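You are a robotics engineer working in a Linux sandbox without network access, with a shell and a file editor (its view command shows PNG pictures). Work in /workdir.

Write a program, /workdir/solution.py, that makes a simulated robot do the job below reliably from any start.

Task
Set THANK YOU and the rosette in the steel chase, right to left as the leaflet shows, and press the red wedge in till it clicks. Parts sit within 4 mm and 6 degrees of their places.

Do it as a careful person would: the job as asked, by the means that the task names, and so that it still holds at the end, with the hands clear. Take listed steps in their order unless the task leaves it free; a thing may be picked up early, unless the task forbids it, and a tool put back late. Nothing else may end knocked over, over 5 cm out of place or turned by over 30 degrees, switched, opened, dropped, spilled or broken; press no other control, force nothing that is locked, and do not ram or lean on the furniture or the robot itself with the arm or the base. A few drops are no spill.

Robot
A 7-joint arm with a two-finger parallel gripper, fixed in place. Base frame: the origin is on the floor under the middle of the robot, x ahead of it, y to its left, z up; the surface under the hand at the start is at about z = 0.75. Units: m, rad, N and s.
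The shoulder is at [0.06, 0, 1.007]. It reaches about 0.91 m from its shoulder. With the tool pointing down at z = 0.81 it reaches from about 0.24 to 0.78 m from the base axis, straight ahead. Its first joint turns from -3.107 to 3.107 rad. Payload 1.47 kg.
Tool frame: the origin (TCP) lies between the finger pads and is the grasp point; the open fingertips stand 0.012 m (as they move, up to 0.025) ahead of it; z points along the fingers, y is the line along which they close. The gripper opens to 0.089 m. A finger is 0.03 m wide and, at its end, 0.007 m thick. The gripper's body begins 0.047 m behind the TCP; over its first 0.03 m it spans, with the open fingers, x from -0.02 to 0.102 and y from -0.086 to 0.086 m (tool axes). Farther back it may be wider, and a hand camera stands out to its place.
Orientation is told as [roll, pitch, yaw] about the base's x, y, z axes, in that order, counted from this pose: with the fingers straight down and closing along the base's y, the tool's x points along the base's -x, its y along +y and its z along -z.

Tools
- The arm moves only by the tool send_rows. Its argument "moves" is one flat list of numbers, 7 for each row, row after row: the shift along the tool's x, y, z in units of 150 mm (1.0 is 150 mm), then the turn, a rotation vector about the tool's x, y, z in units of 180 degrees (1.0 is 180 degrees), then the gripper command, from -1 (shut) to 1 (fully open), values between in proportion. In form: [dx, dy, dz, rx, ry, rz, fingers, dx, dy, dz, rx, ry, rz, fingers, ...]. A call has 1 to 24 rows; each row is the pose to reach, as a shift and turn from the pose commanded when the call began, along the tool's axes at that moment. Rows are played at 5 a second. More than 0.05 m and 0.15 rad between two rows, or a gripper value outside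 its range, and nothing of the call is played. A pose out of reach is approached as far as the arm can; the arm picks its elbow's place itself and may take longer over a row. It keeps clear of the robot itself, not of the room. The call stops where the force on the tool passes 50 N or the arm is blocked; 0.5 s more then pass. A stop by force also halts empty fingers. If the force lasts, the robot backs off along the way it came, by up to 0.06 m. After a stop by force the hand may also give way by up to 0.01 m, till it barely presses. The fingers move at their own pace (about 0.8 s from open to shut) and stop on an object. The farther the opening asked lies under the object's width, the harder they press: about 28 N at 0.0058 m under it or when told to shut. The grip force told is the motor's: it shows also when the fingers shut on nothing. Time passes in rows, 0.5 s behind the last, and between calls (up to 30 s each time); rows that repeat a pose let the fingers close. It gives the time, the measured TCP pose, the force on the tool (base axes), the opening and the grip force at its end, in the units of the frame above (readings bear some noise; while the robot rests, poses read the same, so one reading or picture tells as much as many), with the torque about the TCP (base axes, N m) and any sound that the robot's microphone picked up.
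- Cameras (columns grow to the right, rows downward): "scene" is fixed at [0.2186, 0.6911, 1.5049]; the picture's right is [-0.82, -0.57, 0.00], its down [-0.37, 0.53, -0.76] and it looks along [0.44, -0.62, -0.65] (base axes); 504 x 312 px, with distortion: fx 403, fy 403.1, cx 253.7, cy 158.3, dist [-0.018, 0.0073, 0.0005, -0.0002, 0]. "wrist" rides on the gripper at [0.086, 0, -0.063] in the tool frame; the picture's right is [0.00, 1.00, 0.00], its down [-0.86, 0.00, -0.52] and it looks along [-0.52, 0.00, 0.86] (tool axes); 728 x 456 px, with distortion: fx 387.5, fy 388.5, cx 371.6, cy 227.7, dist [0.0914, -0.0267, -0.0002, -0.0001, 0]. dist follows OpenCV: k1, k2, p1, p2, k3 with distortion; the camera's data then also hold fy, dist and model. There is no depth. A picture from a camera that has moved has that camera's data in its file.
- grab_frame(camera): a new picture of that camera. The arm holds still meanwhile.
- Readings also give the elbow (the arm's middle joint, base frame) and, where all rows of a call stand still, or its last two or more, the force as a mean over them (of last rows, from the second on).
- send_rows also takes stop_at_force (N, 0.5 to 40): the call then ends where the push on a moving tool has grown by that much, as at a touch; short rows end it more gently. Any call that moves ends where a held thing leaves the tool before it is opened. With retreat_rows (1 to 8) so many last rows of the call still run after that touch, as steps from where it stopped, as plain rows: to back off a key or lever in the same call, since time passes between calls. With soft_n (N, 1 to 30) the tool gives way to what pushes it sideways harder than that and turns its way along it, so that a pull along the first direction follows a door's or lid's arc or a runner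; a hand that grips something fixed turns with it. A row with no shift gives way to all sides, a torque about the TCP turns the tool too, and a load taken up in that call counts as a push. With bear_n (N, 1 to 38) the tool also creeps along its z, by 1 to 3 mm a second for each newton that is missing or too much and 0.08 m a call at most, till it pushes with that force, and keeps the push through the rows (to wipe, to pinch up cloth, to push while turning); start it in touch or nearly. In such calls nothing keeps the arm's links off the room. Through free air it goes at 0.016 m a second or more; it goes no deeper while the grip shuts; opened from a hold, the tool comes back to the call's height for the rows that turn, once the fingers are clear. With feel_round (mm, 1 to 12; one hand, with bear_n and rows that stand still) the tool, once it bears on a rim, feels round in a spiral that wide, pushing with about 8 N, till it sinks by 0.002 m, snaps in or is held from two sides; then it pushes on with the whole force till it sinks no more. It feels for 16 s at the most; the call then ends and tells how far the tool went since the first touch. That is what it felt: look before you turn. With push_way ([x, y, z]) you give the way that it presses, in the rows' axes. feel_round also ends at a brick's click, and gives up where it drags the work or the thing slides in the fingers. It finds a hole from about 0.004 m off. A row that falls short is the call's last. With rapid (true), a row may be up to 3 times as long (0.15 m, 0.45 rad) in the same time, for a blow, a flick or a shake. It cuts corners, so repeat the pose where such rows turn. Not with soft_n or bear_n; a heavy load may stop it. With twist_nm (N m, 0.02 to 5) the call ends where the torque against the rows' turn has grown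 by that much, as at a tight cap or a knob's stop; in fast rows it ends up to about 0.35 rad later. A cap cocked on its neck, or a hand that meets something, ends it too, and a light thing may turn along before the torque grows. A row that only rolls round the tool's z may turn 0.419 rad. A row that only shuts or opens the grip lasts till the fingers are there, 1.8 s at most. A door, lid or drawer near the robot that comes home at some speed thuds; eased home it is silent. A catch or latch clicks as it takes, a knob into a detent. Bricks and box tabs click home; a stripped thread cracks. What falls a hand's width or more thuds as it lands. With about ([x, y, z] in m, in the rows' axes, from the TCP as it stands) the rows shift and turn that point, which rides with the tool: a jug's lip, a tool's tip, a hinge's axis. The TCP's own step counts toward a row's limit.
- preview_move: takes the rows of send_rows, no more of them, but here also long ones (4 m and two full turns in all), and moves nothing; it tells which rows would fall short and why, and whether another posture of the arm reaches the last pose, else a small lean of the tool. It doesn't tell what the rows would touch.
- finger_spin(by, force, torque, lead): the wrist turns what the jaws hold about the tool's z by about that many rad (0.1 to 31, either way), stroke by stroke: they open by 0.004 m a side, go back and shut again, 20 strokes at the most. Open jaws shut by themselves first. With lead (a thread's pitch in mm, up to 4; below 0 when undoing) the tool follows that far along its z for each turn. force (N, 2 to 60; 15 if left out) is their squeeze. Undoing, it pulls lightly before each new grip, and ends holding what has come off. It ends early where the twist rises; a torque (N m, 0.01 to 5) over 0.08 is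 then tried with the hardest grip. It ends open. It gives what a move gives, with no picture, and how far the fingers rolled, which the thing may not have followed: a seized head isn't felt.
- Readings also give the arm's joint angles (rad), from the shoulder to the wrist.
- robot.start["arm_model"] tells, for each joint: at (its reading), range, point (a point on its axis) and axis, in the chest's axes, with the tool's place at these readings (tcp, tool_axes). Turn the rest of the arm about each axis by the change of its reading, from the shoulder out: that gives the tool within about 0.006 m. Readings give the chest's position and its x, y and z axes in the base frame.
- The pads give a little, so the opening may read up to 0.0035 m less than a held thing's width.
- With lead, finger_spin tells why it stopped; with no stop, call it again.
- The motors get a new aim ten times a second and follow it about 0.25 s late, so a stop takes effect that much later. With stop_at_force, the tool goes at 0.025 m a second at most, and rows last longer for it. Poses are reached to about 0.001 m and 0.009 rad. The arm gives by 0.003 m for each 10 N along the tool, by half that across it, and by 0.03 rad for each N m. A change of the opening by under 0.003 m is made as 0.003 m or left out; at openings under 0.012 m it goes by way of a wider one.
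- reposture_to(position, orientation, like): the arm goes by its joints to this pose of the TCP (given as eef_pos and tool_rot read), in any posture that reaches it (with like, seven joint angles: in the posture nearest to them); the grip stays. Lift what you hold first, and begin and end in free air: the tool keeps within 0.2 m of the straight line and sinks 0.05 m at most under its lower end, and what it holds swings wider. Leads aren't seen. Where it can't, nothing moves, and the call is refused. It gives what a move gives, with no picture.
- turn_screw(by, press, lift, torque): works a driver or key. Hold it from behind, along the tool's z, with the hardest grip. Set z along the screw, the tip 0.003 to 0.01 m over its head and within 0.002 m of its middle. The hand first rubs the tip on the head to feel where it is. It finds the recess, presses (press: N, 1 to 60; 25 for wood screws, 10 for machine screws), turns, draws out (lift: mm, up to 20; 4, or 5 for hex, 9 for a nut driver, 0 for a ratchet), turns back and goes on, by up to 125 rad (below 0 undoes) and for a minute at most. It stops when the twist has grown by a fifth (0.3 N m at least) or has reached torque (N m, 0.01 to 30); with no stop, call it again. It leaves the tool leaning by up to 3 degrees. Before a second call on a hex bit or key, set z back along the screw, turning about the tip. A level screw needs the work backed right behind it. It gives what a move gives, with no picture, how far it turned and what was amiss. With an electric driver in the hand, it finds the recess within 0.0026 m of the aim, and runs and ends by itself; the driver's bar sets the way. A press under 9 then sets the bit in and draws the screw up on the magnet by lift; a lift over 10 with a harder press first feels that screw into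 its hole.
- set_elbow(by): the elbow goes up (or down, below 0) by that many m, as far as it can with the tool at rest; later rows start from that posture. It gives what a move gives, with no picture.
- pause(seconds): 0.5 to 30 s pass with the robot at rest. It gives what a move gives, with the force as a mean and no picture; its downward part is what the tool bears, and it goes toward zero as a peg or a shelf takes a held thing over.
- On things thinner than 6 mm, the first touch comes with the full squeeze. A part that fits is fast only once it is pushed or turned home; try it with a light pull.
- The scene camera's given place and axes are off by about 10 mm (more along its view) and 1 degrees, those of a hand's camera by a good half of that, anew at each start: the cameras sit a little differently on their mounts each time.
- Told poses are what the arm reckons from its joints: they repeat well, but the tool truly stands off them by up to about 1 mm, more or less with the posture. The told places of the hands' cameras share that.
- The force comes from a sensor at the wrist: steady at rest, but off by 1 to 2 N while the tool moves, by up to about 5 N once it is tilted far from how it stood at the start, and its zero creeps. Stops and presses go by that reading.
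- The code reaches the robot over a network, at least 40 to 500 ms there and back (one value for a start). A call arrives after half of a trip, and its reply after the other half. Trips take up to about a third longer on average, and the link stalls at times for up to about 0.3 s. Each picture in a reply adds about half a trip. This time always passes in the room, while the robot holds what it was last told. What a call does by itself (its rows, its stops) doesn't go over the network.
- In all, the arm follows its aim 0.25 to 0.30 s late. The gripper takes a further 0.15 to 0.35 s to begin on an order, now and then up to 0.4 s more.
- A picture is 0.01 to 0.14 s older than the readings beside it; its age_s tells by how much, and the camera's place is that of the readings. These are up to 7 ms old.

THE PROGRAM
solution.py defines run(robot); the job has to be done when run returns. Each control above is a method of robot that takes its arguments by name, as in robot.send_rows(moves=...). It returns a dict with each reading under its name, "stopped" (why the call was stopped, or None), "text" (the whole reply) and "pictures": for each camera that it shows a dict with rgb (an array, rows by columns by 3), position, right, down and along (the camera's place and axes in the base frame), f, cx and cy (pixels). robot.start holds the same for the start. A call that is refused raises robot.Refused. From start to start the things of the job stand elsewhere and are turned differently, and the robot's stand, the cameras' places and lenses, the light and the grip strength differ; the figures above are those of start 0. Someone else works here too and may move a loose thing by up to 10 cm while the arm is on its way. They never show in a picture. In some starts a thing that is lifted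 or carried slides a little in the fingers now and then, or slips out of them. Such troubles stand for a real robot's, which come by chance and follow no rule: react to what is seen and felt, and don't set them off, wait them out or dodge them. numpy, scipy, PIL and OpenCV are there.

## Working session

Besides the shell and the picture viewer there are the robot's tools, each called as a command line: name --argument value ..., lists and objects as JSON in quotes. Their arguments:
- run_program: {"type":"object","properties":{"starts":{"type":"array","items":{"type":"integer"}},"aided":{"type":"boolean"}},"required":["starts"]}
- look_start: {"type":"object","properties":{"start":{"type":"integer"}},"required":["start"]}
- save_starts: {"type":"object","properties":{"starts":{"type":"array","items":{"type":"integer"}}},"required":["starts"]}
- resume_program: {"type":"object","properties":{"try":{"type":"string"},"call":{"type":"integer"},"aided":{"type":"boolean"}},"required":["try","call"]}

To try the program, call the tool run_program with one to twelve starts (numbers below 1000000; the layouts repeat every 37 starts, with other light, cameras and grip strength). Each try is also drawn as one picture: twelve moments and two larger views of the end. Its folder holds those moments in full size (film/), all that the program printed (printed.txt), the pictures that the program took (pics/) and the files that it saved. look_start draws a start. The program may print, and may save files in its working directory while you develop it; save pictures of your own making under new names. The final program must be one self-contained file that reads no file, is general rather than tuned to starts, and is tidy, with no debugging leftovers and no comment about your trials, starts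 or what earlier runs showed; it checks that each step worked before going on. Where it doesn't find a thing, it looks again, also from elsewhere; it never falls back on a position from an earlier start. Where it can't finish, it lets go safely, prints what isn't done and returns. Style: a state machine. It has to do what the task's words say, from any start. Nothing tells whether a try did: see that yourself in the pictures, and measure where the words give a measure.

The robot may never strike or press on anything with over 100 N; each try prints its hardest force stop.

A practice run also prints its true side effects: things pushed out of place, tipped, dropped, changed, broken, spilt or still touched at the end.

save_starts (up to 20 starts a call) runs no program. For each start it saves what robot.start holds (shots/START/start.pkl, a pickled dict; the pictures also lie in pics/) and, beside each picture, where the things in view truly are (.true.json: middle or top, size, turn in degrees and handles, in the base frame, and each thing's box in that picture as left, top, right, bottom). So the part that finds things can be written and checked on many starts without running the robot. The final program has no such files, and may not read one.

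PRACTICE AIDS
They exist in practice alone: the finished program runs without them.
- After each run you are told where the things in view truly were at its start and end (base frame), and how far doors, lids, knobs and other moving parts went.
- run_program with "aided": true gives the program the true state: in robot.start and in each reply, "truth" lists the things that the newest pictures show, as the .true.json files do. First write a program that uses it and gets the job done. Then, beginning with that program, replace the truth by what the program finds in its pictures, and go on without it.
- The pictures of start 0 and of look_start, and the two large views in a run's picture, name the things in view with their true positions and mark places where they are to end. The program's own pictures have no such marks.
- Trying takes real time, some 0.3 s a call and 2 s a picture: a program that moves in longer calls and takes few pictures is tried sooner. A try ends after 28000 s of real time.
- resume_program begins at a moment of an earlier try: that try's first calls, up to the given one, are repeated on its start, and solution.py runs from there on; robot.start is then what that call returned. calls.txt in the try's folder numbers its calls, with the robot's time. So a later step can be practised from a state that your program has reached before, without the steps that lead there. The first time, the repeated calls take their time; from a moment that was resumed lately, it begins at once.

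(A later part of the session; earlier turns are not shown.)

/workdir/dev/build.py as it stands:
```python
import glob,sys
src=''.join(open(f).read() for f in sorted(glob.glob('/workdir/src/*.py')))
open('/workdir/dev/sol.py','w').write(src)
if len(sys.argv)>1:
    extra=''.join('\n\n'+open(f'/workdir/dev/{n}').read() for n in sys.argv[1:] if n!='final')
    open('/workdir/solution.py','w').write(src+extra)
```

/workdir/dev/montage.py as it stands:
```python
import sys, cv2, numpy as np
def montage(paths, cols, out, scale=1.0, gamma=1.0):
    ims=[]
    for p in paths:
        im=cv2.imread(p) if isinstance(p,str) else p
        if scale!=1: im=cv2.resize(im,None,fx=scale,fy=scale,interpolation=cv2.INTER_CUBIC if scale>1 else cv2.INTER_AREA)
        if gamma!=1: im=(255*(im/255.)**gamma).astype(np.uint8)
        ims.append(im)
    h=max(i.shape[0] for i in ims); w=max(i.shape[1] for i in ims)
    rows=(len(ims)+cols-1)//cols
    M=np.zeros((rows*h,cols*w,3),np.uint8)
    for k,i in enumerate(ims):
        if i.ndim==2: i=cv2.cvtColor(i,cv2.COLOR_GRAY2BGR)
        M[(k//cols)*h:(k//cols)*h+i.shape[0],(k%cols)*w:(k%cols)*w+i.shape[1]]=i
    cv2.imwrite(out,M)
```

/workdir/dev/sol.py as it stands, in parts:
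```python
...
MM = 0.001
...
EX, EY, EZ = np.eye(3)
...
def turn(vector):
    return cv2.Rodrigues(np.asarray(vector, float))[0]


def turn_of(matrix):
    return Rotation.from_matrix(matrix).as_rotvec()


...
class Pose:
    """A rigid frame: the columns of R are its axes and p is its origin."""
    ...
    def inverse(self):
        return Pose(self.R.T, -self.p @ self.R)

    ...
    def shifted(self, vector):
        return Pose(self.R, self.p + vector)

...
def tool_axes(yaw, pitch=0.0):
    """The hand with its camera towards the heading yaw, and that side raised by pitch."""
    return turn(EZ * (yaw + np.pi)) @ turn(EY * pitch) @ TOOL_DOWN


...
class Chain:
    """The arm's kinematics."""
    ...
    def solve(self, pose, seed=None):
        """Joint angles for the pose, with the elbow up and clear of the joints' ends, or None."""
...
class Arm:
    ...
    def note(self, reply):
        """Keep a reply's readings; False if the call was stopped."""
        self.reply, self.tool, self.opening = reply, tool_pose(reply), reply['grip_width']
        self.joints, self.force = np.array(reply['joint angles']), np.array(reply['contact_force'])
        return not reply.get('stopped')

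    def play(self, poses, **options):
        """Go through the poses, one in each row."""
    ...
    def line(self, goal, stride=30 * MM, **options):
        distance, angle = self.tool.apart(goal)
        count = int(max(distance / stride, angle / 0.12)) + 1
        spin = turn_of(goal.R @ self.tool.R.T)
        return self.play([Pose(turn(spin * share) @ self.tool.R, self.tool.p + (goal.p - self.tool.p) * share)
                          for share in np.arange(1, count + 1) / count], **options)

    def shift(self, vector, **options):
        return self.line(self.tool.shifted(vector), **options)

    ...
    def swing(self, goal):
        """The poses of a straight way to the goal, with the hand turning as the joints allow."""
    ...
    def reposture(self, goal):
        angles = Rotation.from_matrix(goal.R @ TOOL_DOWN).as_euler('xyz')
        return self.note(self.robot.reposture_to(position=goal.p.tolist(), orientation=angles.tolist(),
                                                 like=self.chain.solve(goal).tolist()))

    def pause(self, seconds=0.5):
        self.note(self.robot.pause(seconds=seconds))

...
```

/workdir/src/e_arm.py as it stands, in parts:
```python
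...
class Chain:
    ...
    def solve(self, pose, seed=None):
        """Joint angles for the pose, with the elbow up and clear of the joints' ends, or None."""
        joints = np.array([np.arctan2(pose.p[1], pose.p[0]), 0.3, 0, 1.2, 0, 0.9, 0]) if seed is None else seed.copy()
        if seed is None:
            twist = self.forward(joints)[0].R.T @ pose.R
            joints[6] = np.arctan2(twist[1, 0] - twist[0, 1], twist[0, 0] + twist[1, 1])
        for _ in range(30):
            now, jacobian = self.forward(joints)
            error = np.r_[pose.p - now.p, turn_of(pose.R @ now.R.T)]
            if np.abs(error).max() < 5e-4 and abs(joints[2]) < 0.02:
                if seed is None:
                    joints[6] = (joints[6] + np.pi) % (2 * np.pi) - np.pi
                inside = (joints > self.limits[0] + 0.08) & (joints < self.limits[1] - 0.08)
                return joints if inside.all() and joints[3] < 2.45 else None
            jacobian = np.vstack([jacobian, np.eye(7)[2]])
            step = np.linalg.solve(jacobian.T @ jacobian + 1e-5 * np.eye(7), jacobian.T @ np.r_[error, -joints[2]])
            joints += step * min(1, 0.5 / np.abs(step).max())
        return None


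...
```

```bash
cd /workdir; cut -c1-190 runs/007_start3/printed.txt | head -34
```

```text
calib True [-0.0045 -0.0059  0.0058  0.0042  0.0012 -0.0001]
chase [0.4598 0.2238 0.75  ] 92.03528612418663 {'name': 'steel chase', 'centre': [0.458, 0.225, 0.757], 'size': [0.248, 0.061, 0.014], 'yaw': 92.0, 'tilt': 0, 'foot_top_z': [0.75, 0.764]}
T refit [-0.0652  0.1036  0.    ] 0.77 grip 0.024 27.5 [-0.2  0.2  0. ]
   held [ 0.2805  0.7389 16.0448] 1.04 0.8 chase [-0.398   0.9164  0.    ] 0.35 0.92
   down False [-0.0533 -0.3018 -0.5773] [0.5 0.1 0.3] [0.01, 0.03, -0.02] time_s: 57.0
   truth [101.36     2.1719  16.    ] 0 92.0 aim 102.39999999999999
H refit [-0.1972 -0.0752  0.    ] 0.91 grip 0.024 27.8 [-0.3  0.2  0.4]
   held [ 0.6213 -2.1994 21.11  ] -1.77 0.87 chase [-0.7205  0.775   0.    ] 0.11 0.89
   down False [ 1.7258 -1.7802  3.3609] [-0.6 -0.6  1.9] [0.01, -0.04, -0.01] time_s: 90.0
   truth [68.3453  2.3445 18.    ] 90 177.0 aim 83.6
A refit [0.192  0.3838 0.    ] 0.83 grip 0.024 28.0 [-0.4 -0.2  0.6]
   held [ 2.9062 -2.793  16.6849] 5.54 0.16 chase [1.7467 0.5558 0.    ] 0.02 0.85
   down False [ 2.9638  0.5153 14.827 ] [-0.2 -0.1  0.1] [0.03, -0.02, 0.0] time_s: 115.6
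   truth [65.1341 -3.5451 36.    ] 0 87.0 aim 63.249999999999986
N refit [-0.5523 -0.3149  0.    ] 0.72 grip 0.024 28.3 [-0.4 -0.3  0.2]
   held [ 0.4334 -0.4992 17.1751] -0.48 0.42 chase [-0.7398  1.0499  0.    ] 0.29 0.79
   down False [ 0.1147 -0.1198  5.1611] [-0.1 -0.2  0.6] [0.05, -0.04, -0.02] time_s: 148.3
   truth [41.3268  2.3041 16.    ] 0 93.0 aim 42.79999999999999
K refit [-0.2319  0.0724  0.    ] 0.88 grip 0.024 27.8 [-0.3  0.   0.3]
   held [-2.0909 -2.4222 19.3176] -4.29 0.41 chase [0.3656 0.5882 0.    ] -0.14 0.78
   down False [ 1.4093 -0.6415  3.1026] [-0.9  0.   1.3] [0.02, -0.02, 0.0] time_s: 181.2
   truth [12.2741  1.3353 19.    ] 90 180.0 aim 22.89999999999999
blank refit [-0.1299  0.3387  0.    ] 0.9 grip 0.024 28.0 [-0.2  0.  -0.1]
   held [ 0.4836 -2.1011 18.3583] -0.64 0.18 chase [-0.0263  0.5836  0.    ] -0.18 0.75
   down False [-1.7301 -2.5569  7.4793] [ 0.4 -0.1  1.3] [0.08, -0.06, -0.02] time_s: 202.1
   truth [ 3.3153  2.6543 34.    ] 0 93.0 aim 6.899999999999988
Y refit [-0.4982  0.0123  0.    ] 0.87 grip 0.024 27.8 [-0.1  0.   0.5]
   held [-1.4679  6.5972  3.8898] 11.07 0.24 chase [0.4822 0.9429 0.    ] -0.17 0.74
   down False [ 1.5894 -0.4305  6.6844] [-0.4 -0.1  0.6] [0.0, -0.02, 0.0] time_s: 233.5
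   truth [-22.7039   2.5783  19.    ] 90 6.0 aim -9.100000000000012
O refit [-0.0592  0.2289  0.    ] 0.88 grip 0.024 27.9 [-0.6 -0.1  0. ]
   held [ 0.7161 -2.7197 15.9555] -0.84 0.28 chase [0.6218 0.7513 0.    ] -0.19 0.8
   down False [-1.2034 -0.9379  8.0416] [-0.6 -0.2  2.8] [0.03, -0.05, -0.01] time_s: 264.1
   truth [-29.6994   2.8269  36.    ] 0 93.0 aim -29.400000000000013
```

View /workdir/runs/007_start3/film.png

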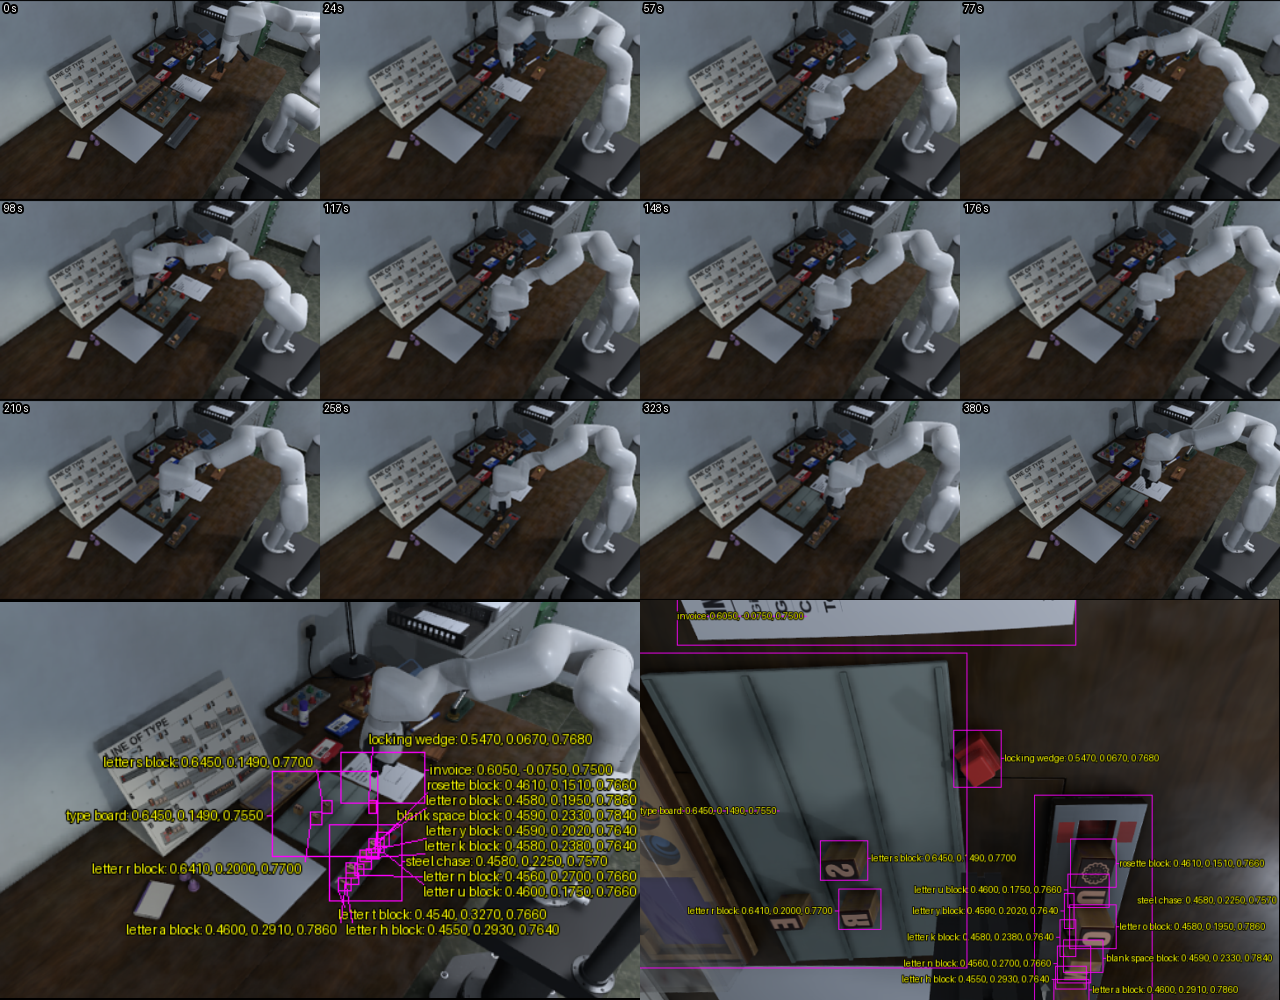

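```bash
cd /workdir/dev; python3 dev/build.py 2>/dev/null; python3 - <<'E'
import pickle,cv2,numpy as np
from montage import montage
L=pickle.load(open('../runs/007_start3/log.pkl','rb'))
ims=[r['pictures']['wrist']['rgb'][170:400,250:490,::-1].copy() for r in L[5:5+5*5]]
montage(ims,5,'/tmp/m.png',1.15,0.65)
print(len(L))
for r in L[5:30]:
    s=r['state']; print(s['time_s'],s['eef_pos'],s['tool_rot'],s['grip_width'])
E
```

```text
62
23.6 [0.5979, 0.0304, 0.9571] [-0.004, 0.052, 0.846] 0.0888
36.4 [0.6006, 0.0942, 0.8555] [0.0, -0.004, -2.763] 0.0381
43.5 [0.6006, 0.0934, 0.7957] [-0.002, 0.005, -2.754] 0.024
53.0 [0.4549, 0.3184, 0.8082] [-0.002, 0.002, 1.616] 0.024
57.0 [0.4546, 0.3175, 0.7916] [0.0, 0.004, 1.602] 0.024
59.9 [0.4541, 0.3174, 0.8419] [0.0, 0.004, 1.602] 0.036
68.2 [0.6983, 0.1573, 0.8552] [0.0, 0.004, -1.522] 0.0387
75.4 [0.6986, 0.1566, 0.7957] [0.006, -0.005, -1.515] 0.024
86.5 [0.4586, 0.302, 0.8129] [0.005, -0.014, 1.599] 0.024
90.0 [0.4576, 0.299, 0.7952] [-0.003, -0.002, 1.628] 0.024
92.8 [0.4579, 0.2994, 0.8453] [-0.003, -0.002, 1.628] 0.036
98.0 [0.7048, 0.2449, 0.856] [0.002, -0.004, -2.682] 0.0387
105.1 [0.7053, 0.2458, 0.7958] [0.002, -0.003, -2.658] 0.024
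113.3 [0.4601, 0.2829, 0.8087] [-0.005, -0.011, 1.616] 0.024
115.6 [0.4593, 0.2824, 0.8069] [-0.005, -0.005, 1.513] 0.024
118.5 [0.4589, 0.2825, 0.8572] [-0.005, -0.005, 1.513] 0.036
126.9 [0.7044, 0.053, 0.8565] [0.005, -0.005, -1.508] 0.0387
134.0 [0.7039, 0.0534, 0.7958] [0.0, 0.002, -1.517] 0.024
145.2 [0.4583, 0.2595, 0.8091] [0.0, 0.0, 1.602] 0.024
148.3 [0.457, 0.2582, 0.7971] [0.0, 0.0, 1.62] 0.024
151.3 [0.4566, 0.2578, 0.8465] [-0.002, 0.0, 1.62] 0.036
159.4 [0.7009, 0.1059, 0.8558] [0.0, -0.002, -1.515] 0.0387
166.5 [0.7014, 0.1051, 0.7962] [-0.005, 0.005, -1.515] 0.024
177.8 [0.4614, 0.2389, 0.8118] [-0.009, 0.002, 1.611] 0.024
181.2 [0.4602, 0.2407, 0.7956] [-0.016, 0.007, 1.672] 0.024
```

View /tmp/m.png

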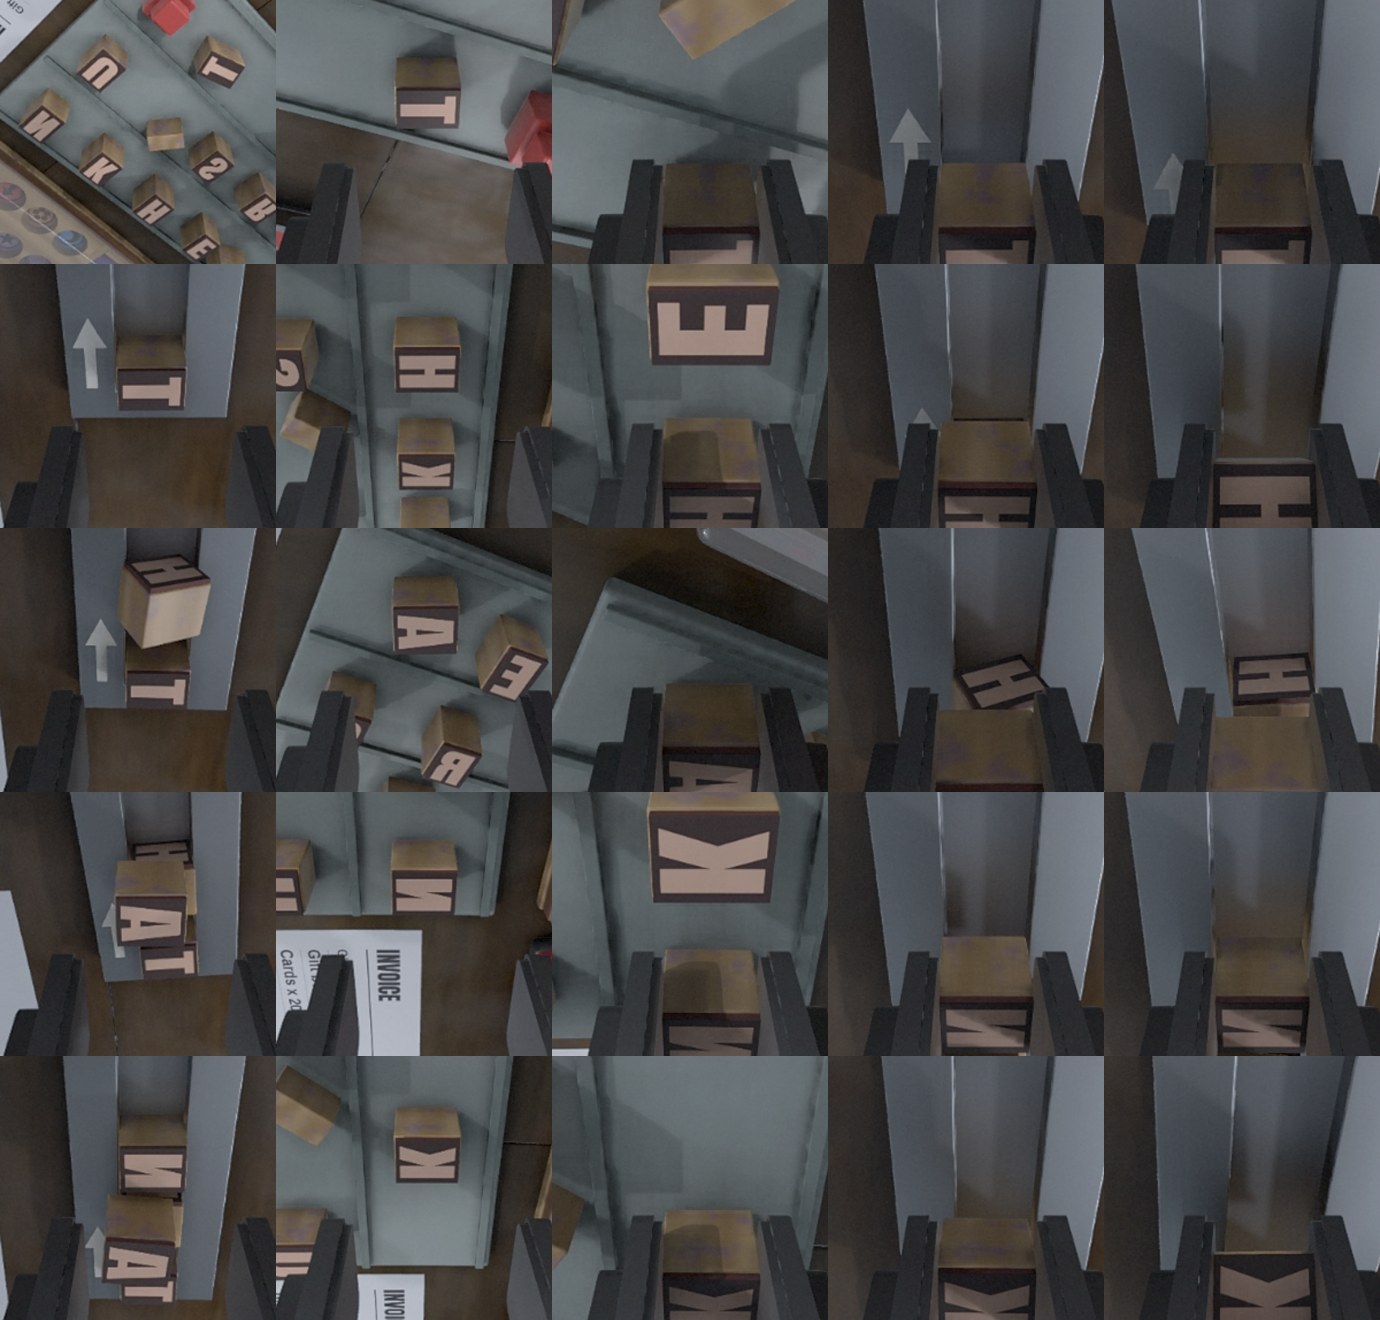

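```bash
cd /workdir; cat > dev/ex5.py <<'E'
def run(robot):
    a=Arm(robot); rng=np.random.default_rng(0)
    a.reposture(Pose(tool_axes(0.3),(0.5,0.0,0.86)))
    def err(g): return np.r_[(a.tool.p-g.p)*1e3,turn_of(a.tool.R@g.R.T)*1e3].round(1)
    for k in range(6):
        g=Pose(tool_axes(rng.uniform(-2,2)),(rng.uniform(0.4,0.55),rng.uniform(-0.1,0.3),0.86))
        a.play(a.swing(g)); e=[err(g)]; t=a.reply['time_s']
        a.pause(); e.append(err(g)); a.pause(1.0); e.append(err(g))
        print('swing',*e,a.joints[2])
        for j in range(3):
            a.line(g); e=[err(g)]; a.pause(); e.append(err(g)); print('  corr',*e)
        g=g.shifted(-0.02*EZ); a.line(g,stride=0.002,stop_at_force=5); e=[err(g)]; a.pause(); e.append(err(g)); print('  down',*e)
        for j in range(4):
            p=a.tool; a.shift(0.0003*EX); print('  step',err(p)[:3],end='')
        print()
E
python3 dev/build.py hk.py ex5.py
```

```text
(no output)
```

run_program --starts '[3]'

```text
start 3: the program crashed; ended at 4 s after 1 calls; force stops 0; side effects: none; picture: runs/008_start3/film.png
truly, at the start (base frame, m): steel chase middle [0.458, 0.225, 0.757], turned 92.0 degrees; letter t block middle [0.593, 0.091, 0.77], turned -158.0 degrees; letter h block middle [0.698, 0.151, 0.77], turned -87.0 degrees; letter a block middle [0.699, 0.243, 0.77], turned -153.0 degrees; letter n block middle [0.703, 0.047, 0.77], turned -87.0 degrees; letter k block middle [0.701, 0.099, 0.77], turned -87.0 degrees; blank space block middle [0.654, 0.112, 0.768], turned 56.0 degrees; letter y block middle [0.581, 0.249, 0.77], turned -87.0 degrees; letter o block middle [0.637, 0.252, 0.77], turned -87.0 degrees; letter u block middle [0.647, 0.044, 0.77], turned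 -87.0 degrees; rosette block middle [0.583, 0.197, 0.77], turned -87.0 degrees; locking wedge middle [0.591, 0.041, 0.776], turned -87.0 degrees; invoice middle [0.605, -0.075, 0.75], its own corners [[0.496, -0.007, 0.75], [0.504, -0.154, 0.75], [0.714, -0.144, 0.75], [0.706, 0.004, 0.75]], 100% lying open; rocker blotter middle [0.53, -0.265, 0.778], turned -84.0 degrees; phrase stamp middle [0.63, -0.235, 0.794], turned -95.0 degrees; letter s block middle [0.642, 0.148, 0.77], turned -87.0 degrees
truly, at the end (base frame, m): steel chase middle [0.458, 0.225, 0.757], turned 92.0 degrees; letter t block middle [0.593, 0.091, 0.77], turned -158.0 degrees; letter h block middle [0.698, 0.151, 0.77], turned -87.0 degrees; letter a block middle [0.699, 0.243, 0.77], turned -153.0 degrees; letter n block middle [0.703, 0.047, 0.77], turned -87.0 degrees; letter k block middle [0.701, 0.099, 0.77], turned -87.0 degrees; blank space block middle [0.654, 0.112, 0.768], turned 56.0 degrees; letter y block middle [0.581, 0.249, 0.77], turned -87.0 degrees; letter o block middle [0.637, 0.252, 0.77], turned -87.0 degrees; letter u block middle [0.647, 0.044, 0.77], turned -87.0 degrees; rosette block middle [0.583, 0.197, 0.77], turned -87.0 degrees; locking wedge middle [0.591, 0.041, 0.776], turned -87.0 degrees; invoice middle [0.605, -0.075, 0.75], its own corners [[0.496, -0.007, 0.75], [0.504, -0.154, 0.75], [0.714, -0.144, 0.75], [0.706, 0.004, 0.75]], 100% lying open; letter s block middle [0.642, 0.148, 0.77], turned -87.0 degrees; type board middle [0.642, 0.148, 0.755], turned -87.0 degrees; letter r block middle [0.639, 0.2, 0.77], turned -87.0 degrees
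Traceback (most recent call last):
  File "solution.py", line 1083, in run
    a.play(a.swing(g)); e=[err(g)]; t=a.reply['time_s']
    ~~~~~~^^^^^^^^^^^^
  File "solution.py", line 998, in play
    for first in range(0, len(poses), 20):
                          ~~~^^^^^^^
TypeError: object of type 'NoneType' has no len()
```

```bash
cd /workdir/dev; python3 - <<'E'
from util import *
st=pickle.load(open('../shots/3/start.pkl','rb')); c=Chain(st); print(c.limits)
for r in (0.3,0.35,0.4,0.45,0.5,0.6,0.7,0.75,0.78):
    for z in (0.79,0.86):
        t=time.time(); print(r,z,c.solve(Pose(tool_axes(0.3),(r,0,z))),round(time.time()-t,4))
E
```

```text
[[-3.054 -2.025 -3.054 -0.052 -3.054 -1.658 -3.054]
 [ 3.054  2.059  3.054  3.159  3.054  3.107  3.054]]
0.3 0.79 None 0.0088
0.3 0.86 None 0.0048
0.35 0.79 None 0.0084
0.35 0.86 None 0.0074
0.4 0.79 None 0.0068
0.4 0.86 None 0.0076
0.45 0.79 None 0.008
0.45 0.86 None 0.0067
0.5 0.79 [ 0.     0.212 -0.     2.357  0.001  0.572 -0.301] 0.0084
0.5 0.86 [ 0.     0.055 -0.     2.31   0.     0.776 -0.301] 0.0081
0.6 0.79 [ 0.     0.472 -0.     1.952  0.     0.716 -0.301] 0.0075
0.6 0.86 [ 0.     0.351 -0.     1.908  0.     0.882 -0.301] 0.0071
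0.7 0.79 [ 0.     0.777 -0.     1.434  0.     0.929 -0.301] 0.007
0.7 0.86 [ 0.     0.683  0.     1.383  0.     1.075 -0.301] 0.0073
0.75 0.79 [ 0.     0.989  0.     1.057  0.     1.095 -0.301] 0.0064
0.75 0.86 [ 0.     0.917  0.     0.981  0.     1.242 -0.301] 0.0075
0.78 0.79 [ 0.     1.22  -0.     0.635  0.     1.285 -0.301] 0.0062
0.78 0.86 None 0.0333
```

```bash
cd /workdir; sed -i 's/and joints\[3\] < 2.45 else/and joints[3] > 0.6 else/; s/0.3, 0, 1.2, 0, 0.9, 0/0.4, 0, 1.9, 0, 0.8, 0/' src/e_arm.py; python3 dev/build.py hk.py ex5.py
```

```text
(no output)
```

run_program --starts '[3]' --aided true

```text
start 3: the program ran to its end; ended at 133 s after 94 calls; force stops 0; side effects: none; picture: runs/009_start3/film.png
truly, at the start (base frame, m): steel chase middle [0.458, 0.225, 0.757], turned 92.0 degrees; letter t block middle [0.593, 0.091, 0.77], turned -158.0 degrees; letter h block middle [0.698, 0.151, 0.77], turned -87.0 degrees; letter a block middle [0.699, 0.243, 0.77], turned -153.0 degrees; letter n block middle [0.703, 0.047, 0.77], turned -87.0 degrees; letter k block middle [0.701, 0.099, 0.77], turned -87.0 degrees; blank space block middle [0.654, 0.112, 0.768], turned 56.0 degrees; letter y block middle [0.581, 0.249, 0.77], turned -87.0 degrees; letter o block middle [0.637, 0.252, 0.77], turned -87.0 degrees; letter u block middle [0.647, 0.044, 0.77], turned -87.0 degrees; rosette block middle [0.583, 0.197, 0.77], turned -87.0 degrees; locking wedge middle [0.591, 0.041, 0.776], turned -87.0 degrees; invoice middle [0.605, -0.075, 0.75], its own corners [[0.496, -0.007, 0.75], [0.504, -0.154, 0.75], [0.714, -0.144, 0.75], [0.706, 0.004, 0.75]], 100% lying open; rocker blotter middle [0.53, -0.265, 0.778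], turned -84.0 degrees; phrase stamp middle [0.63, -0.235, 0.794], turned -95.0 degrees; letter s block middle [0.642, 0.148, 0.77], turned -87.0 degrees
truly, at the end (base frame, m): steel chase middle [0.458, 0.225, 0.757], turned 92.0 degrees; letter t block middle [0.593, 0.091, 0.77], turned -158.0 degrees; letter h block middle [0.698, 0.151, 0.77], turned -87.0 degrees; letter a block middle [0.699, 0.243, 0.77], turned -153.0 degrees; letter n block middle [0.703, 0.047, 0.77], turned -87.0 degrees; letter k block middle [0.701, 0.099, 0.77], turned -87.0 degrees; blank space block middle [0.654, 0.112, 0.768], turned 56.0 degrees; letter y block middle [0.581, 0.249, 0.77], turned -87.0 degrees; letter o block middle [0.637, 0.252, 0.77], turned -87.0 degrees; rosette block middle [0.583, 0.197, 0.77], turned -87.0 degrees; locking wedge middle [0.591, 0.041, 0.776], turned -87.0 degrees; letter s block middle [0.642, 0.148, 0.77], turned -87.0 degrees; type board middle [0.642, 0.148, 0.755], turned -87.0 degrees; letter r block middle [0.639, 0.2, 0.77], turned -87.0 degrees; letter e block middle [0.695, 0.203, 0.77], turned -87.0 degrees; invoice middle [0.605, -0.075, 0.75], its own corners [[0.496, -0.007, 0.75], [0.504, -0.154, 0.75], [0.714, -0.144, 0.75], [0.706, 0.004, 0.75]], 100% lying open
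truly, parts that move: phrase stamp wheel turns from 0 (shut) to 270 (open) degrees: 0 at the start, 0 to 0 on the way, 0 at the end
.3 -2.6 -5.3] [ 0.3 -0.4 -0.1 -4.3 -2.6 -5.3]
  step [0. 0. 0.]  step [0.8 0.8 0.2]  step [ 0.  -0.1  0. ]  step [ 0.7 -1.  -0.1]
swing [ 0.4 -0.4 -0.3  0.6  7.3  0.3] [ 0.2 -0.6 -0.3  2.5  6.5  3.3] [ 0.2 -0.7 -0.3  2.5  6.5  3.3] 0.01
  corr [-0.1 -0.  -0.3  0.1 -5.4 -6.7] [-0.1  0.1 -0.4  0.1 -5.4 -5.7]
  corr [-0.1  0.1  0.5 -4.7  1.8  1.3] [ 0.   0.1  0.6 -4.7  1.8  1.3]
  corr [ 0.1  0.3 -0.1  6.9 -1.5  3.3] [ 0.1  0.2 -0.2  7.3 -0.6  2.3]
  down [-0.1 -0.2 -0.1 -6.5  2.5 -5.7] [ 0.  -0.2  0.1 -4.7  1.8 -6.7]
  step [0. 0. 0.]  step [0. 0. 0.]  step [ 1.5 -0.1 -0.1]  step [0.  0.1 0.1]
swing [ 0.1  0.2 -0.7 -3.1  1.9  3.1] [ 0.3  0.5 -0.7 -2.6  1.   3.1] [ 0.2  0.5 -0.7 -2.6  1.   3.1] 0.178
  corr [ 0.1 -0.9  0.2 -2.6  1.  -5.9] [-0.  -0.7  0.1 -2.6  1.  -5.9]
  corr [ 0.1  0.8  0.3 -2.7  1.   4.1] [ 0.1  0.6  0.2 -2.6  1.   3.1]
  corr [ 0.1 -0.5 -0.2  2.9 -6.4  4. ] [ 0.2 -0.5 -0.1  2.9 -6.4  3. ]
  down [-0.3  1.  -0.1  4.5 -0.2  1.1] [-0.2  0.9  0.1  4.5 -0.2  1.1]
  step [ 0.   0.  -0.1]  step [ 0.8 -0.8  0. ]  step [ 0.   0.1 -0.1]  step [0.8 0.6 0.3]
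swing [-1.4 -0.3 -0.1 -3.8  4.4 -5.7] [-1.4 -0.3 -0.1 -3.8  4.4 -5.7] [-1.4 -0.3  0.  -3.8  4.4 -5.7] 0.075
  corr [ 0.   0.   0.1  0.7 -3.9  1.3] [ 0.   0.2  0.1  0.7 -3.9  3.3]
  corr [ 0.   0.2  0.1  0.7 -3.9  3.3] [ 0.   0.2  0.1  0.7 -3.9  3.3]
  corr [ 0.3  0.2  0.2  1.5  9.4 -5.7] [ 0.2  0.2  0.1  1.5  9.4 -5.7]
  down [ 0.1 -0.8  0.2  0.3 -2.   1.3] [ 0.  -0.8  0.3  0.3 -2.   3.3]
  step [ 0.   0.  -0.1]  step [0. 0. 0.]  step [ 0.9  0.7 -0.1]  step [ 0.3 -1.1  0.3]
swing [ 0.3  1.1 -1.1 -7.1 -0.  -0. ] [ 0.3  0.7 -1.5 -4.8  1.7  2. ] [ 0.3  0.7 -1.5 -4.8  1.7  2. ] 0.419
  corr [ 0.4  0.2  0.5  1.3 -5.2 -7. ] [ 0.4  0.2  0.5 -0.6 -4.  -7. ]
  corr [-0.5 -0.4  0.   7.2  1.   2. ] [-0.7 -0.6 -0.4  7.2  1.   2. ]
  corr [ 0.4  0.   0.6 -4.7  2.7  2. ] [ 0.4 -0.1  0.5 -4.7  2.7  2. ]
  down [ 0.6  0.1 -0.1 -0.4 -3.  -0. ] [ 0.7  0.1  0.  -0.4 -3.  -0. ]
  step [-0.1  0.   0. ]  step [0. 0. 0.]  step [0. 0. 0.]  step [1.  0.7 0. ]
swing [ 0.5 -0.2 -0.2  4.3  3.3 -4.2] [ 0.5 -0.1  0.   4.3  3.3 -3.2] [ 0.5 -0.1 -0.1  4.3  3.3 -3.2] 0.168
  corr [ 0.   0.2  0.  -2.4 -2.7 -3.2] [ 0.   0.3 -0.1 -2.4 -2.7 -3.2]
  corr [-1.  -0.1 -0.3 -2.3 -2.7  5.8] [-0.9  0.  -0.3 -2.3 -2.7  5.8]
  corr [ 0.7 -0.9 -0.2  4.3  3.3 -3.2] [ 0.6 -0.7 -0.2  4.3  3.3 -3.2]
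  down [-0.2 -0.4  0.6 -3.3 -3.  -3.2] [-0.1 -0.3  0.8 -3.3 -3.  -3.2]
  step [0. 0. 0.]  step [0.6 0.7 0. ]  step [ 0.1 -0.1  0. ]  step [0. 0. 0.]
```

```bash
cd /workdir; cat > dev/ex5.py <<'E'
def run(robot):
    a=Arm(robot); rng=np.random.default_rng(0)
    a.reposture(Pose(tool_axes(0.3),(0.5,0.0,0.86))); a.pause(1)
    out=[]
    for ax in range(6):
        p=a.tool; v=[]
        for k in range(40):
            row=np.zeros(7); row[6]=1; row[ax]=0.0002/0.15 if ax<3 else 0.002/np.pi
            a.note(robot.send_rows(moves=row.tolist()))
            d=p.inverse()*a.tool; v.append(np.r_[d.p,turn_of(d.R)]*1e3)
        v=np.array(v); print(ax,' '.join(f'{x:.1f}' for x in v[:,ax]),'| other',np.abs(np.delete(v,ax,1)).max(0).round(1))
E
python3 dev/build.py hk.py ex5.py
```

```text
(no output)
```

run_program --starts '[4]' --aided true

```text
start 4: the program ran to its end; ended at 195 s after 242 calls; force stops 0; side effects: none; picture: runs/010_start4/film.png
truly, at the start (base frame, m): steel chase middle [0.445, 0.086, 0.757], turned -76.0 degrees; letter t block middle [0.637, 0.05, 0.77], turned -90.0 degrees; letter h block middle [0.693, 0.102, 0.77], turned -90.0 degrees; letter a block middle [0.705, 0.19, 0.77], turned -179.0 degrees; letter n block middle [0.693, -0.002, 0.77], turned -90.0 degrees; letter k block middle [0.693, 0.05, 0.77], turned -90.0 degrees; blank space block middle [0.594, 0.169, 0.768], turned 161.0 degrees; letter y block middle [0.683, 0.245, 0.766], turned -12.0 degrees; letter o block middle [0.633, 0.232, 0.77], turned 127.0 degrees; letter u block middle [0.624, -0.026, 0.77], turned 75.0 degrees; rosette block middle [0.575, 0.063, 0.77], turned 141.0 degrees; locking wedge middle [0.581, -0.002,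 0.776], turned -90.0 degrees; rocker blotter middle [0.53, -0.315, 0.778], turned -84.0 degrees; phrase stamp middle [0.63, -0.285, 0.794], turned -95.0 degrees; phrase stamp wheel middle [0.63, -0.289, 0.762], turned to 0.0 degrees (shut 0.0, open 270.0); invoice middle [0.605, -0.125, 0.75], its own corners [[0.496, -0.057, 0.75], [0.504, -0.204, 0.75], [0.714, -0.194, 0.75], [0.706, -0.046, 0.75]], 100% lying open
truly, at the end (base frame, m): steel chase middle [0.445, 0.086, 0.757], turned -76.0 degrees; letter t block middle [0.637, 0.05, 0.77], turned -90.0 degrees; letter h block middle [0.693, 0.102, 0.77], turned -90.0 degrees; letter a block middle [0.705, 0.19, 0.77], turned -179.0 degrees; letter n block middle [0.693, -0.002, 0.77], turned -90.0 degrees; letter k block middle [0.693, 0.05, 0.77], turned -90.0 degrees; blank space block middle [0.594, 0.169, 0.768], turned 161.0 degrees; letter y block middle [0.683, 0.245, 0.766], turned -12.0 degrees; letter o block middle [0.633, 0.232, 0.77], turned 127.0 degrees; letter u block middle [0.624, -0.026, 0.77], turned 75.0 degrees; rosette block middle [0.575, 0.063, 0.77], turned 141.0 degrees; locking wedge middle [0.581, -0.002, 0.776], turned -90.0 degrees; invoice middle [0.605, -0.125, 0.75], its own corners [[0.496, -0.057, 0.75], [0.504, -0.204, 0.75], [0.714, -0.194, 0.75], [0.706, -0.046, 0.75]], 100% lying open; letter s block middle [0.637, 0.102, 0.77], turned -90.0 degrees; type board middle [0.637, 0.102, 0.755], turned -90.0 degrees; letter r block middle [0.637, 0.154, 0.77], turned -90.0 degrees
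truly, parts that move: phrase stamp wheel turns from 0 (shut) to 270 (open) degrees: 0 at the start, 0 to 0 on the way, 0 at the end
0 0.0 0.0 1.1 1.0 1.1 1.1 1.1 2.1 1.9 1.9 1.9 1.9 3.0 2.9 3.0 3.0 3.0 3.9 3.4 3.4 4.4 4.4 4.4 4.4 4.4 5.5 5.6 5.6 5.6 5.6 6.6 6.5 6.5 6.5 6.5 7.6 7.6 7.5 7.6 7.5 | other [1.1 0.3 0.  0.  0. ]
1 -0.1 1.0 0.9 0.9 0.9 0.9 2.2 2.0 2.1 2.0 2.1 3.1 3.0 3.0 3.0 3.0 3.0 4.2 4.1 4.1 4.1 4.1 5.2 5.1 5.1 5.1 5.1 6.2 6.1 6.1 6.1 6.1 6.1 7.1 7.1 7.1 7.1 8.4 8.3 8.3 | other [0.9 0.2 0.  0.  0. ]
2 0.0 0.0 0.0 1.3 1.1 1.1 1.1 1.1 2.3 2.2 2.2 2.2 2.2 3.0 2.9 2.9 2.9 2.9 4.2 4.1 4.1 4.1 4.1 5.4 5.3 5.3 5.3 5.3 6.3 6.2 6.2 6.2 6.2 7.3 7.2 7.2 7.2 7.2 8.2 8.2 | other [0.3 0.2 0.  0.  0. ]
3 0.0 0.0 5.0 5.0 5.0 14.0 14.0 14.0 14.0 14.0 23.0 23.0 23.0 27.0 33.0 33.0 33.0 33.0 33.0 42.0 42.0 42.0 42.0 42.0 51.0 51.0 51.0 51.0 56.0 56.0 56.0 65.0 65.0 65.0 65.0 65.0 74.0 74.0 74.0 74.0 | other [0.5 0.4 0.4 8.  2.2]
4 8.0 8.0 8.0 8.0 18.0 16.0 16.0 16.0 16.0 24.9 24.9 24.9 24.9 24.9 31.9 33.9 33.9 33.9 38.9 38.9 38.9 46.9 46.9 46.9 46.9 46.9 56.9 56.9 56.9 56.9 66.8 66.8 66.8 66.8 66.8 72.2 72.2 72.2 79.2 79.2 | other [ 0.6  0.5  0.2 10.   4.9]
5 0.0 0.0 8.0 8.0 8.0 8.0 16.9 16.9 16.9 16.9 16.9 25.8 25.8 25.8 25.8 34.8 34.8 34.8 34.8 34.8 42.7 42.7 42.7 42.7 42.7 51.7 51.7 51.7 51.7 60.6 60.5 60.6 60.6 60.6 68.6 68.4 69.6 69.4 77.6 77.6 | other [0.1 0.1 0.1 6.3 7.5]
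```

```bash
cd /workdir; cat > dev/ex5.py <<'E'
def run(robot):
    a=Arm(robot); rng=np.random.default_rng(0)
    a.reposture(Pose(tool_axes(0.3),(0.5,0.0,0.86)))
    def err(g):
        d=g.inverse()*a.tool; return ' '.join(f'{x:.1f}' for x in np.r_[d.p,turn_of(d.R)]*1e3)+' |'
    for k in range(6):
        g=Pose(tool_axes(rng.uniform(-2,2)),(rng.uniform(0.4,0.55),rng.uniform(-0.1,0.3),0.86))
        a.play(a.swing(g)); e=[err(g)]
        off=g*Pose(turn(np.ones(3)*0.026),np.array([3,3,-3])*MM)
        for j in range(3):
            a.play([off,off,g,g]); e.append(err(g))
        g=g*Pose(p=0.02*EZ); a.line(g,stride=0.002,stop_at_force=5); e+=['down',err(g)]
        print(*e)
E
python3 dev/build.py hk.py ex5.py
```

```text
(no output)
```

run_program --starts '[4]' --aided true

```text
start 4: the program ran to its end; ended at 71 s after 34 calls; force stops 0; side effects: none; picture: runs/011_start4/film.png
truly, at the start (base frame, m): steel chase middle [0.445, 0.086, 0.757], turned -76.0 degrees; letter t block middle [0.637, 0.05, 0.77], turned -90.0 degrees; letter h block middle [0.693, 0.102, 0.77], turned -90.0 degrees; letter a block middle [0.705, 0.19, 0.77], turned -179.0 degrees; letter n block middle [0.693, -0.002, 0.77], turned -90.0 degrees; letter k block middle [0.693, 0.05, 0.77], turned -90.0 degrees; blank space block middle [0.594, 0.169, 0.768], turned 161.0 degrees; letter y block middle [0.683, 0.245, 0.766], turned -12.0 degrees; letter o block middle [0.633, 0.232, 0.77], turned 127.0 degrees; letter u block middle [0.624, -0.026, 0.77], turned 75.0 degrees; rosette block middle [0.575, 0.063, 0.77], turned 141.0 degrees; locking wedge middle [0.581, -0.002, 0.776], turned -90.0 degrees; rocker blotter middle [0.53, -0.315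, 0.778], turned -84.0 degrees; phrase stamp middle [0.63, -0.285, 0.794], turned -95.0 degrees; phrase stamp wheel middle [0.63, -0.289, 0.762], turned to 0.0 degrees (shut 0.0, open 270.0); invoice middle [0.605, -0.125, 0.75], its own corners [[0.496, -0.057, 0.75], [0.504, -0.204, 0.75], [0.714, -0.194, 0.75], [0.706, -0.046, 0.75]], 100% lying open
truly, at the end (base frame, m): steel chase middle [0.445, 0.086, 0.757], turned -76.0 degrees; letter t block middle [0.637, 0.05, 0.77], turned -90.0 degrees; letter h block middle [0.693, 0.102, 0.77], turned -90.0 degrees; letter a block middle [0.705, 0.19, 0.77], turned -179.0 degrees; letter n block middle [0.693, -0.002, 0.77], turned -90.0 degrees; letter k block middle [0.693, 0.05, 0.77], turned -90.0 degrees; blank space block middle [0.594, 0.169, 0.768], turned 161.0 degrees; letter y block middle [0.683, 0.245, 0.766], turned -12.0 degrees; letter o block middle [0.633, 0.232, 0.77], turned 127.0 degrees; rosette block middle [0.575, 0.063, 0.77], turned 141.0 degrees; letter s block middle [0.637, 0.102, 0.77], turned -90.0 degrees; letter r block middle [0.637, 0.154, 0.77], turned -90.0 degrees; type board middle [0.637, 0.102, 0.755], turned -90.0 degrees; letter e block middle [0.693, 0.154, 0.77], turned -90.0 degrees; invoice middle [0.605, -0.125, 0.75], its own corners [[0.496, -0.057, 0.75], [0.504, -0.204, 0.75], [0.714, -0.194, 0.75], [0.706, -0.046, 0.75]], 100% lying open; clear hood middle [0.802, 0.102, 0.784], turned -90.0 degrees
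truly, parts that move: phrase stamp wheel turns from 0 (shut) to 270 (open) degrees: 0 at the start, 0 to 0 on the way, 0 at the end
0.1 -0.7 0.1 -0.0 8.0 5.3 | 0.0 0.0 0.1 3.0 -5.0 -1.7 | 0.1 0.4 -0.2 0.0 2.0 -1.7 | 0.2 0.3 -0.4 -0.0 5.0 3.3 | down -0.4 -0.6 0.1 -0.0 -4.0 -5.7 |
1.1 0.2 0.7 3.0 -0.0 -0.3 | -0.2 -0.2 -0.2 -0.0 -4.0 -5.3 | -0.5 0.5 0.1 -0.0 5.0 4.7 | 1.0 0.3 -0.1 5.0 -4.0 -0.3 | down -0.2 -0.2 0.2 0.0 4.0 -0.3 |
-0.0 0.0 0.7 5.0 -5.0 1.0 | 0.5 0.7 -0.6 -4.0 -0.0 3.0 | -0.0 -0.3 0.4 0.0 -2.0 3.0 | -0.2 0.8 -0.9 2.0 -0.0 -6.0 | down -0.8 -1.1 0.7 2.0 2.0 2.9 |
-0.9 1.7 -0.7 -0.0 -3.0 -5.3 | 0.9 -0.8 0.5 -2.0 -1.0 -0.3 | 0.1 0.5 -0.5 -0.0 4.0 5.7 | 0.3 -0.1 0.4 2.0 -0.0 -5.3 | down -0.5 0.3 -0.4 2.0 0.0 3.7 |
-0.2 -1.3 1.4 -2.0 -7.0 -2.0 | -0.1 1.0 -0.5 -2.0 5.0 -2.0 | 0.2 -0.1 0.2 6.0 4.0 2.0 | -0.0 0.3 0.2 -0.0 -1.0 -1.0 | down -0.5 0.1 -0.6 -0.0 -1.0 -1.0 |
-0.6 0.3 -0.4 -2.0 2.0 1.2 | 0.4 -0.0 0.1 2.0 -5.0 -3.8 | -0.1 0.0 0.2 -4.0 7.0 -0.8 | 0.2 -0.1 0.0 5.0 -5.0 2.2 | down -0.4 0.1 -0.3 -4.0 -2.0 3.2 |
```

```bash
cd /workdir; cat > dev/ex5.py <<'E'
def run(robot):
    a=Arm(robot); rng=np.random.default_rng(0)
    a.reposture(Pose(tool_axes(0.3),(0.5,0.0,0.86))); a.pause(1)
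    for ax,base in ((1,0.010),(1,0.003),(5,0.06)):
        v=[]; p=a.tool
        for k in range(12):
            d=base+k*(0.0002 if ax<3 else 0.002)
            row=np.zeros(7); row[6]=1; row[ax]=d/0.15 if ax<3 else d/np.pi
            a.note(robot.send_rows(moves=row.tolist()*3))
            e=p.inverse()*a.tool; x=np.r_[e.p,turn_of(e.R)][ax]*1e3
            row[ax]*=-1
            a.note(robot.send_rows(moves=row.tolist()*3))
            e=p.inverse()*a.tool; y=np.r_[e.p,turn_of(e.R)][ax]*1e3
            v.append(f'{d*1e3:.1f}:{x:.2f},{y:.2f}')
        print(ax,*v)
E
python3 dev/build.py hk.py ex5.py
```

```text
(no output)
```

run_program --starts '[4]' --aided true

```text
start 4: the program ran to its end; ended at 91 s after 74 calls; force stops 0; side effects: none; picture: runs/012_start4/film.png
truly, at the start (base frame, m): steel chase middle [0.445, 0.086, 0.757], turned -76.0 degrees; letter t block middle [0.637, 0.05, 0.77], turned -90.0 degrees; letter h block middle [0.693, 0.102, 0.77], turned -90.0 degrees; letter a block middle [0.705, 0.19, 0.77], turned -179.0 degrees; letter n block middle [0.693, -0.002, 0.77], turned -90.0 degrees; letter k block middle [0.693, 0.05, 0.77], turned -90.0 degrees; blank space block middle [0.594, 0.169, 0.768], turned 161.0 degrees; letter y block middle [0.683, 0.245, 0.766], turned -12.0 degrees; letter o block middle [0.633, 0.232, 0.77], turned 127.0 degrees; letter u block middle [0.624, -0.026, 0.77], turned 75.0 degrees; rosette block middle [0.575, 0.063, 0.77], turned 141.0 degrees; locking wedge middle [0.581, -0.002, 0.776], turned -90.0 degrees; rocker blotter middle [0.53, -0.315, 0.778], turned -84.0 degrees; phrase stamp middle [0.63, -0.285, 0.794], turned -95.0 degrees; phrase stamp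 wheel middle [0.63, -0.289, 0.762], turned to 0.0 degrees (shut 0.0, open 270.0); invoice middle [0.605, -0.125, 0.75], its own corners [[0.496, -0.057, 0.75], [0.504, -0.204, 0.75], [0.714, -0.194, 0.75], [0.706, -0.046, 0.75]], 100% lying open
truly, at the end (base frame, m): steel chase middle [0.445, 0.086, 0.757], turned -76.0 degrees; letter t block middle [0.637, 0.05, 0.77], turned -90.0 degrees; letter h block middle [0.693, 0.102, 0.77], turned -90.0 degrees; letter a block middle [0.705, 0.19, 0.77], turned -179.0 degrees; letter n block middle [0.693, -0.002, 0.77], turned -90.0 degrees; letter k block middle [0.693, 0.05, 0.77], turned -90.0 degrees; blank space block middle [0.594, 0.169, 0.768], turned 161.0 degrees; letter y block middle [0.683, 0.245, 0.766], turned -12.0 degrees; letter o block middle [0.633, 0.232, 0.77], turned 127.0 degrees; letter u block middle [0.624, -0.026, 0.77], turned 75.0 degrees; rosette block middle [0.575, 0.063, 0.77], turned 141.0 degrees; locking wedge middle [0.581, -0.002, 0.776], turned -90.0 degrees; letter s block middle [0.637, 0.102, 0.77], turned -90.0 degrees; invoice middle [0.605, -0.125, 0.75], its own corners [[0.496, -0.057, 0.75], [0.504, -0.204, 0.75], [0.714, -0.194, 0.75], [0.706, -0.046, 0.75]], 100% lying open; type board middle [0.637, 0.102, 0.755], turned -90.0 degrees; letter r block middle [0.637, 0.154, 0.77], turned -90.0 degrees
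truly, parts that move: phrase stamp wheel turns from 0 (shut) to 270 (open) degrees: 0 at the start, 0 to 0 on the way, 0 at the end
1 10.0:9.52,-0.66 10.2:9.40,-0.38 10.4:10.18,-0.05 10.6:10.10,-0.60 10.8:9.93,-0.82 11.0:10.38,-0.29 11.2:10.44,-0.78 11.4:10.66,-0.72 11.6:11.07,-0.38 11.8:11.29,-0.82 12.0:11.84,-0.51 12.2:11.77,-0.69
1 3.0:3.29,-0.22 3.2:2.91,0.46 3.4:3.07,0.35 3.6:3.60,-0.00 3.8:3.85,-0.10 4.0:3.91,0.05 4.2:4.51,0.56 4.4:4.21,0.63 4.6:4.93,0.12 4.8:4.87,0.03 5.0:5.31,0.79 5.2:5.21,0.40
5 60.0:60.00,2.00 62.0:58.00,2.00 64.0:63.00,2.00 66.0:61.00,-2.00 68.0:66.00,0.00 70.0:68.00,0.00 72.0:68.00,-3.00 74.0:72.00,0.00 76.0:73.00,2.00 78.0:74.00,2.00 80.0:79.00,-3.00 82.0:83.00,0.00
```

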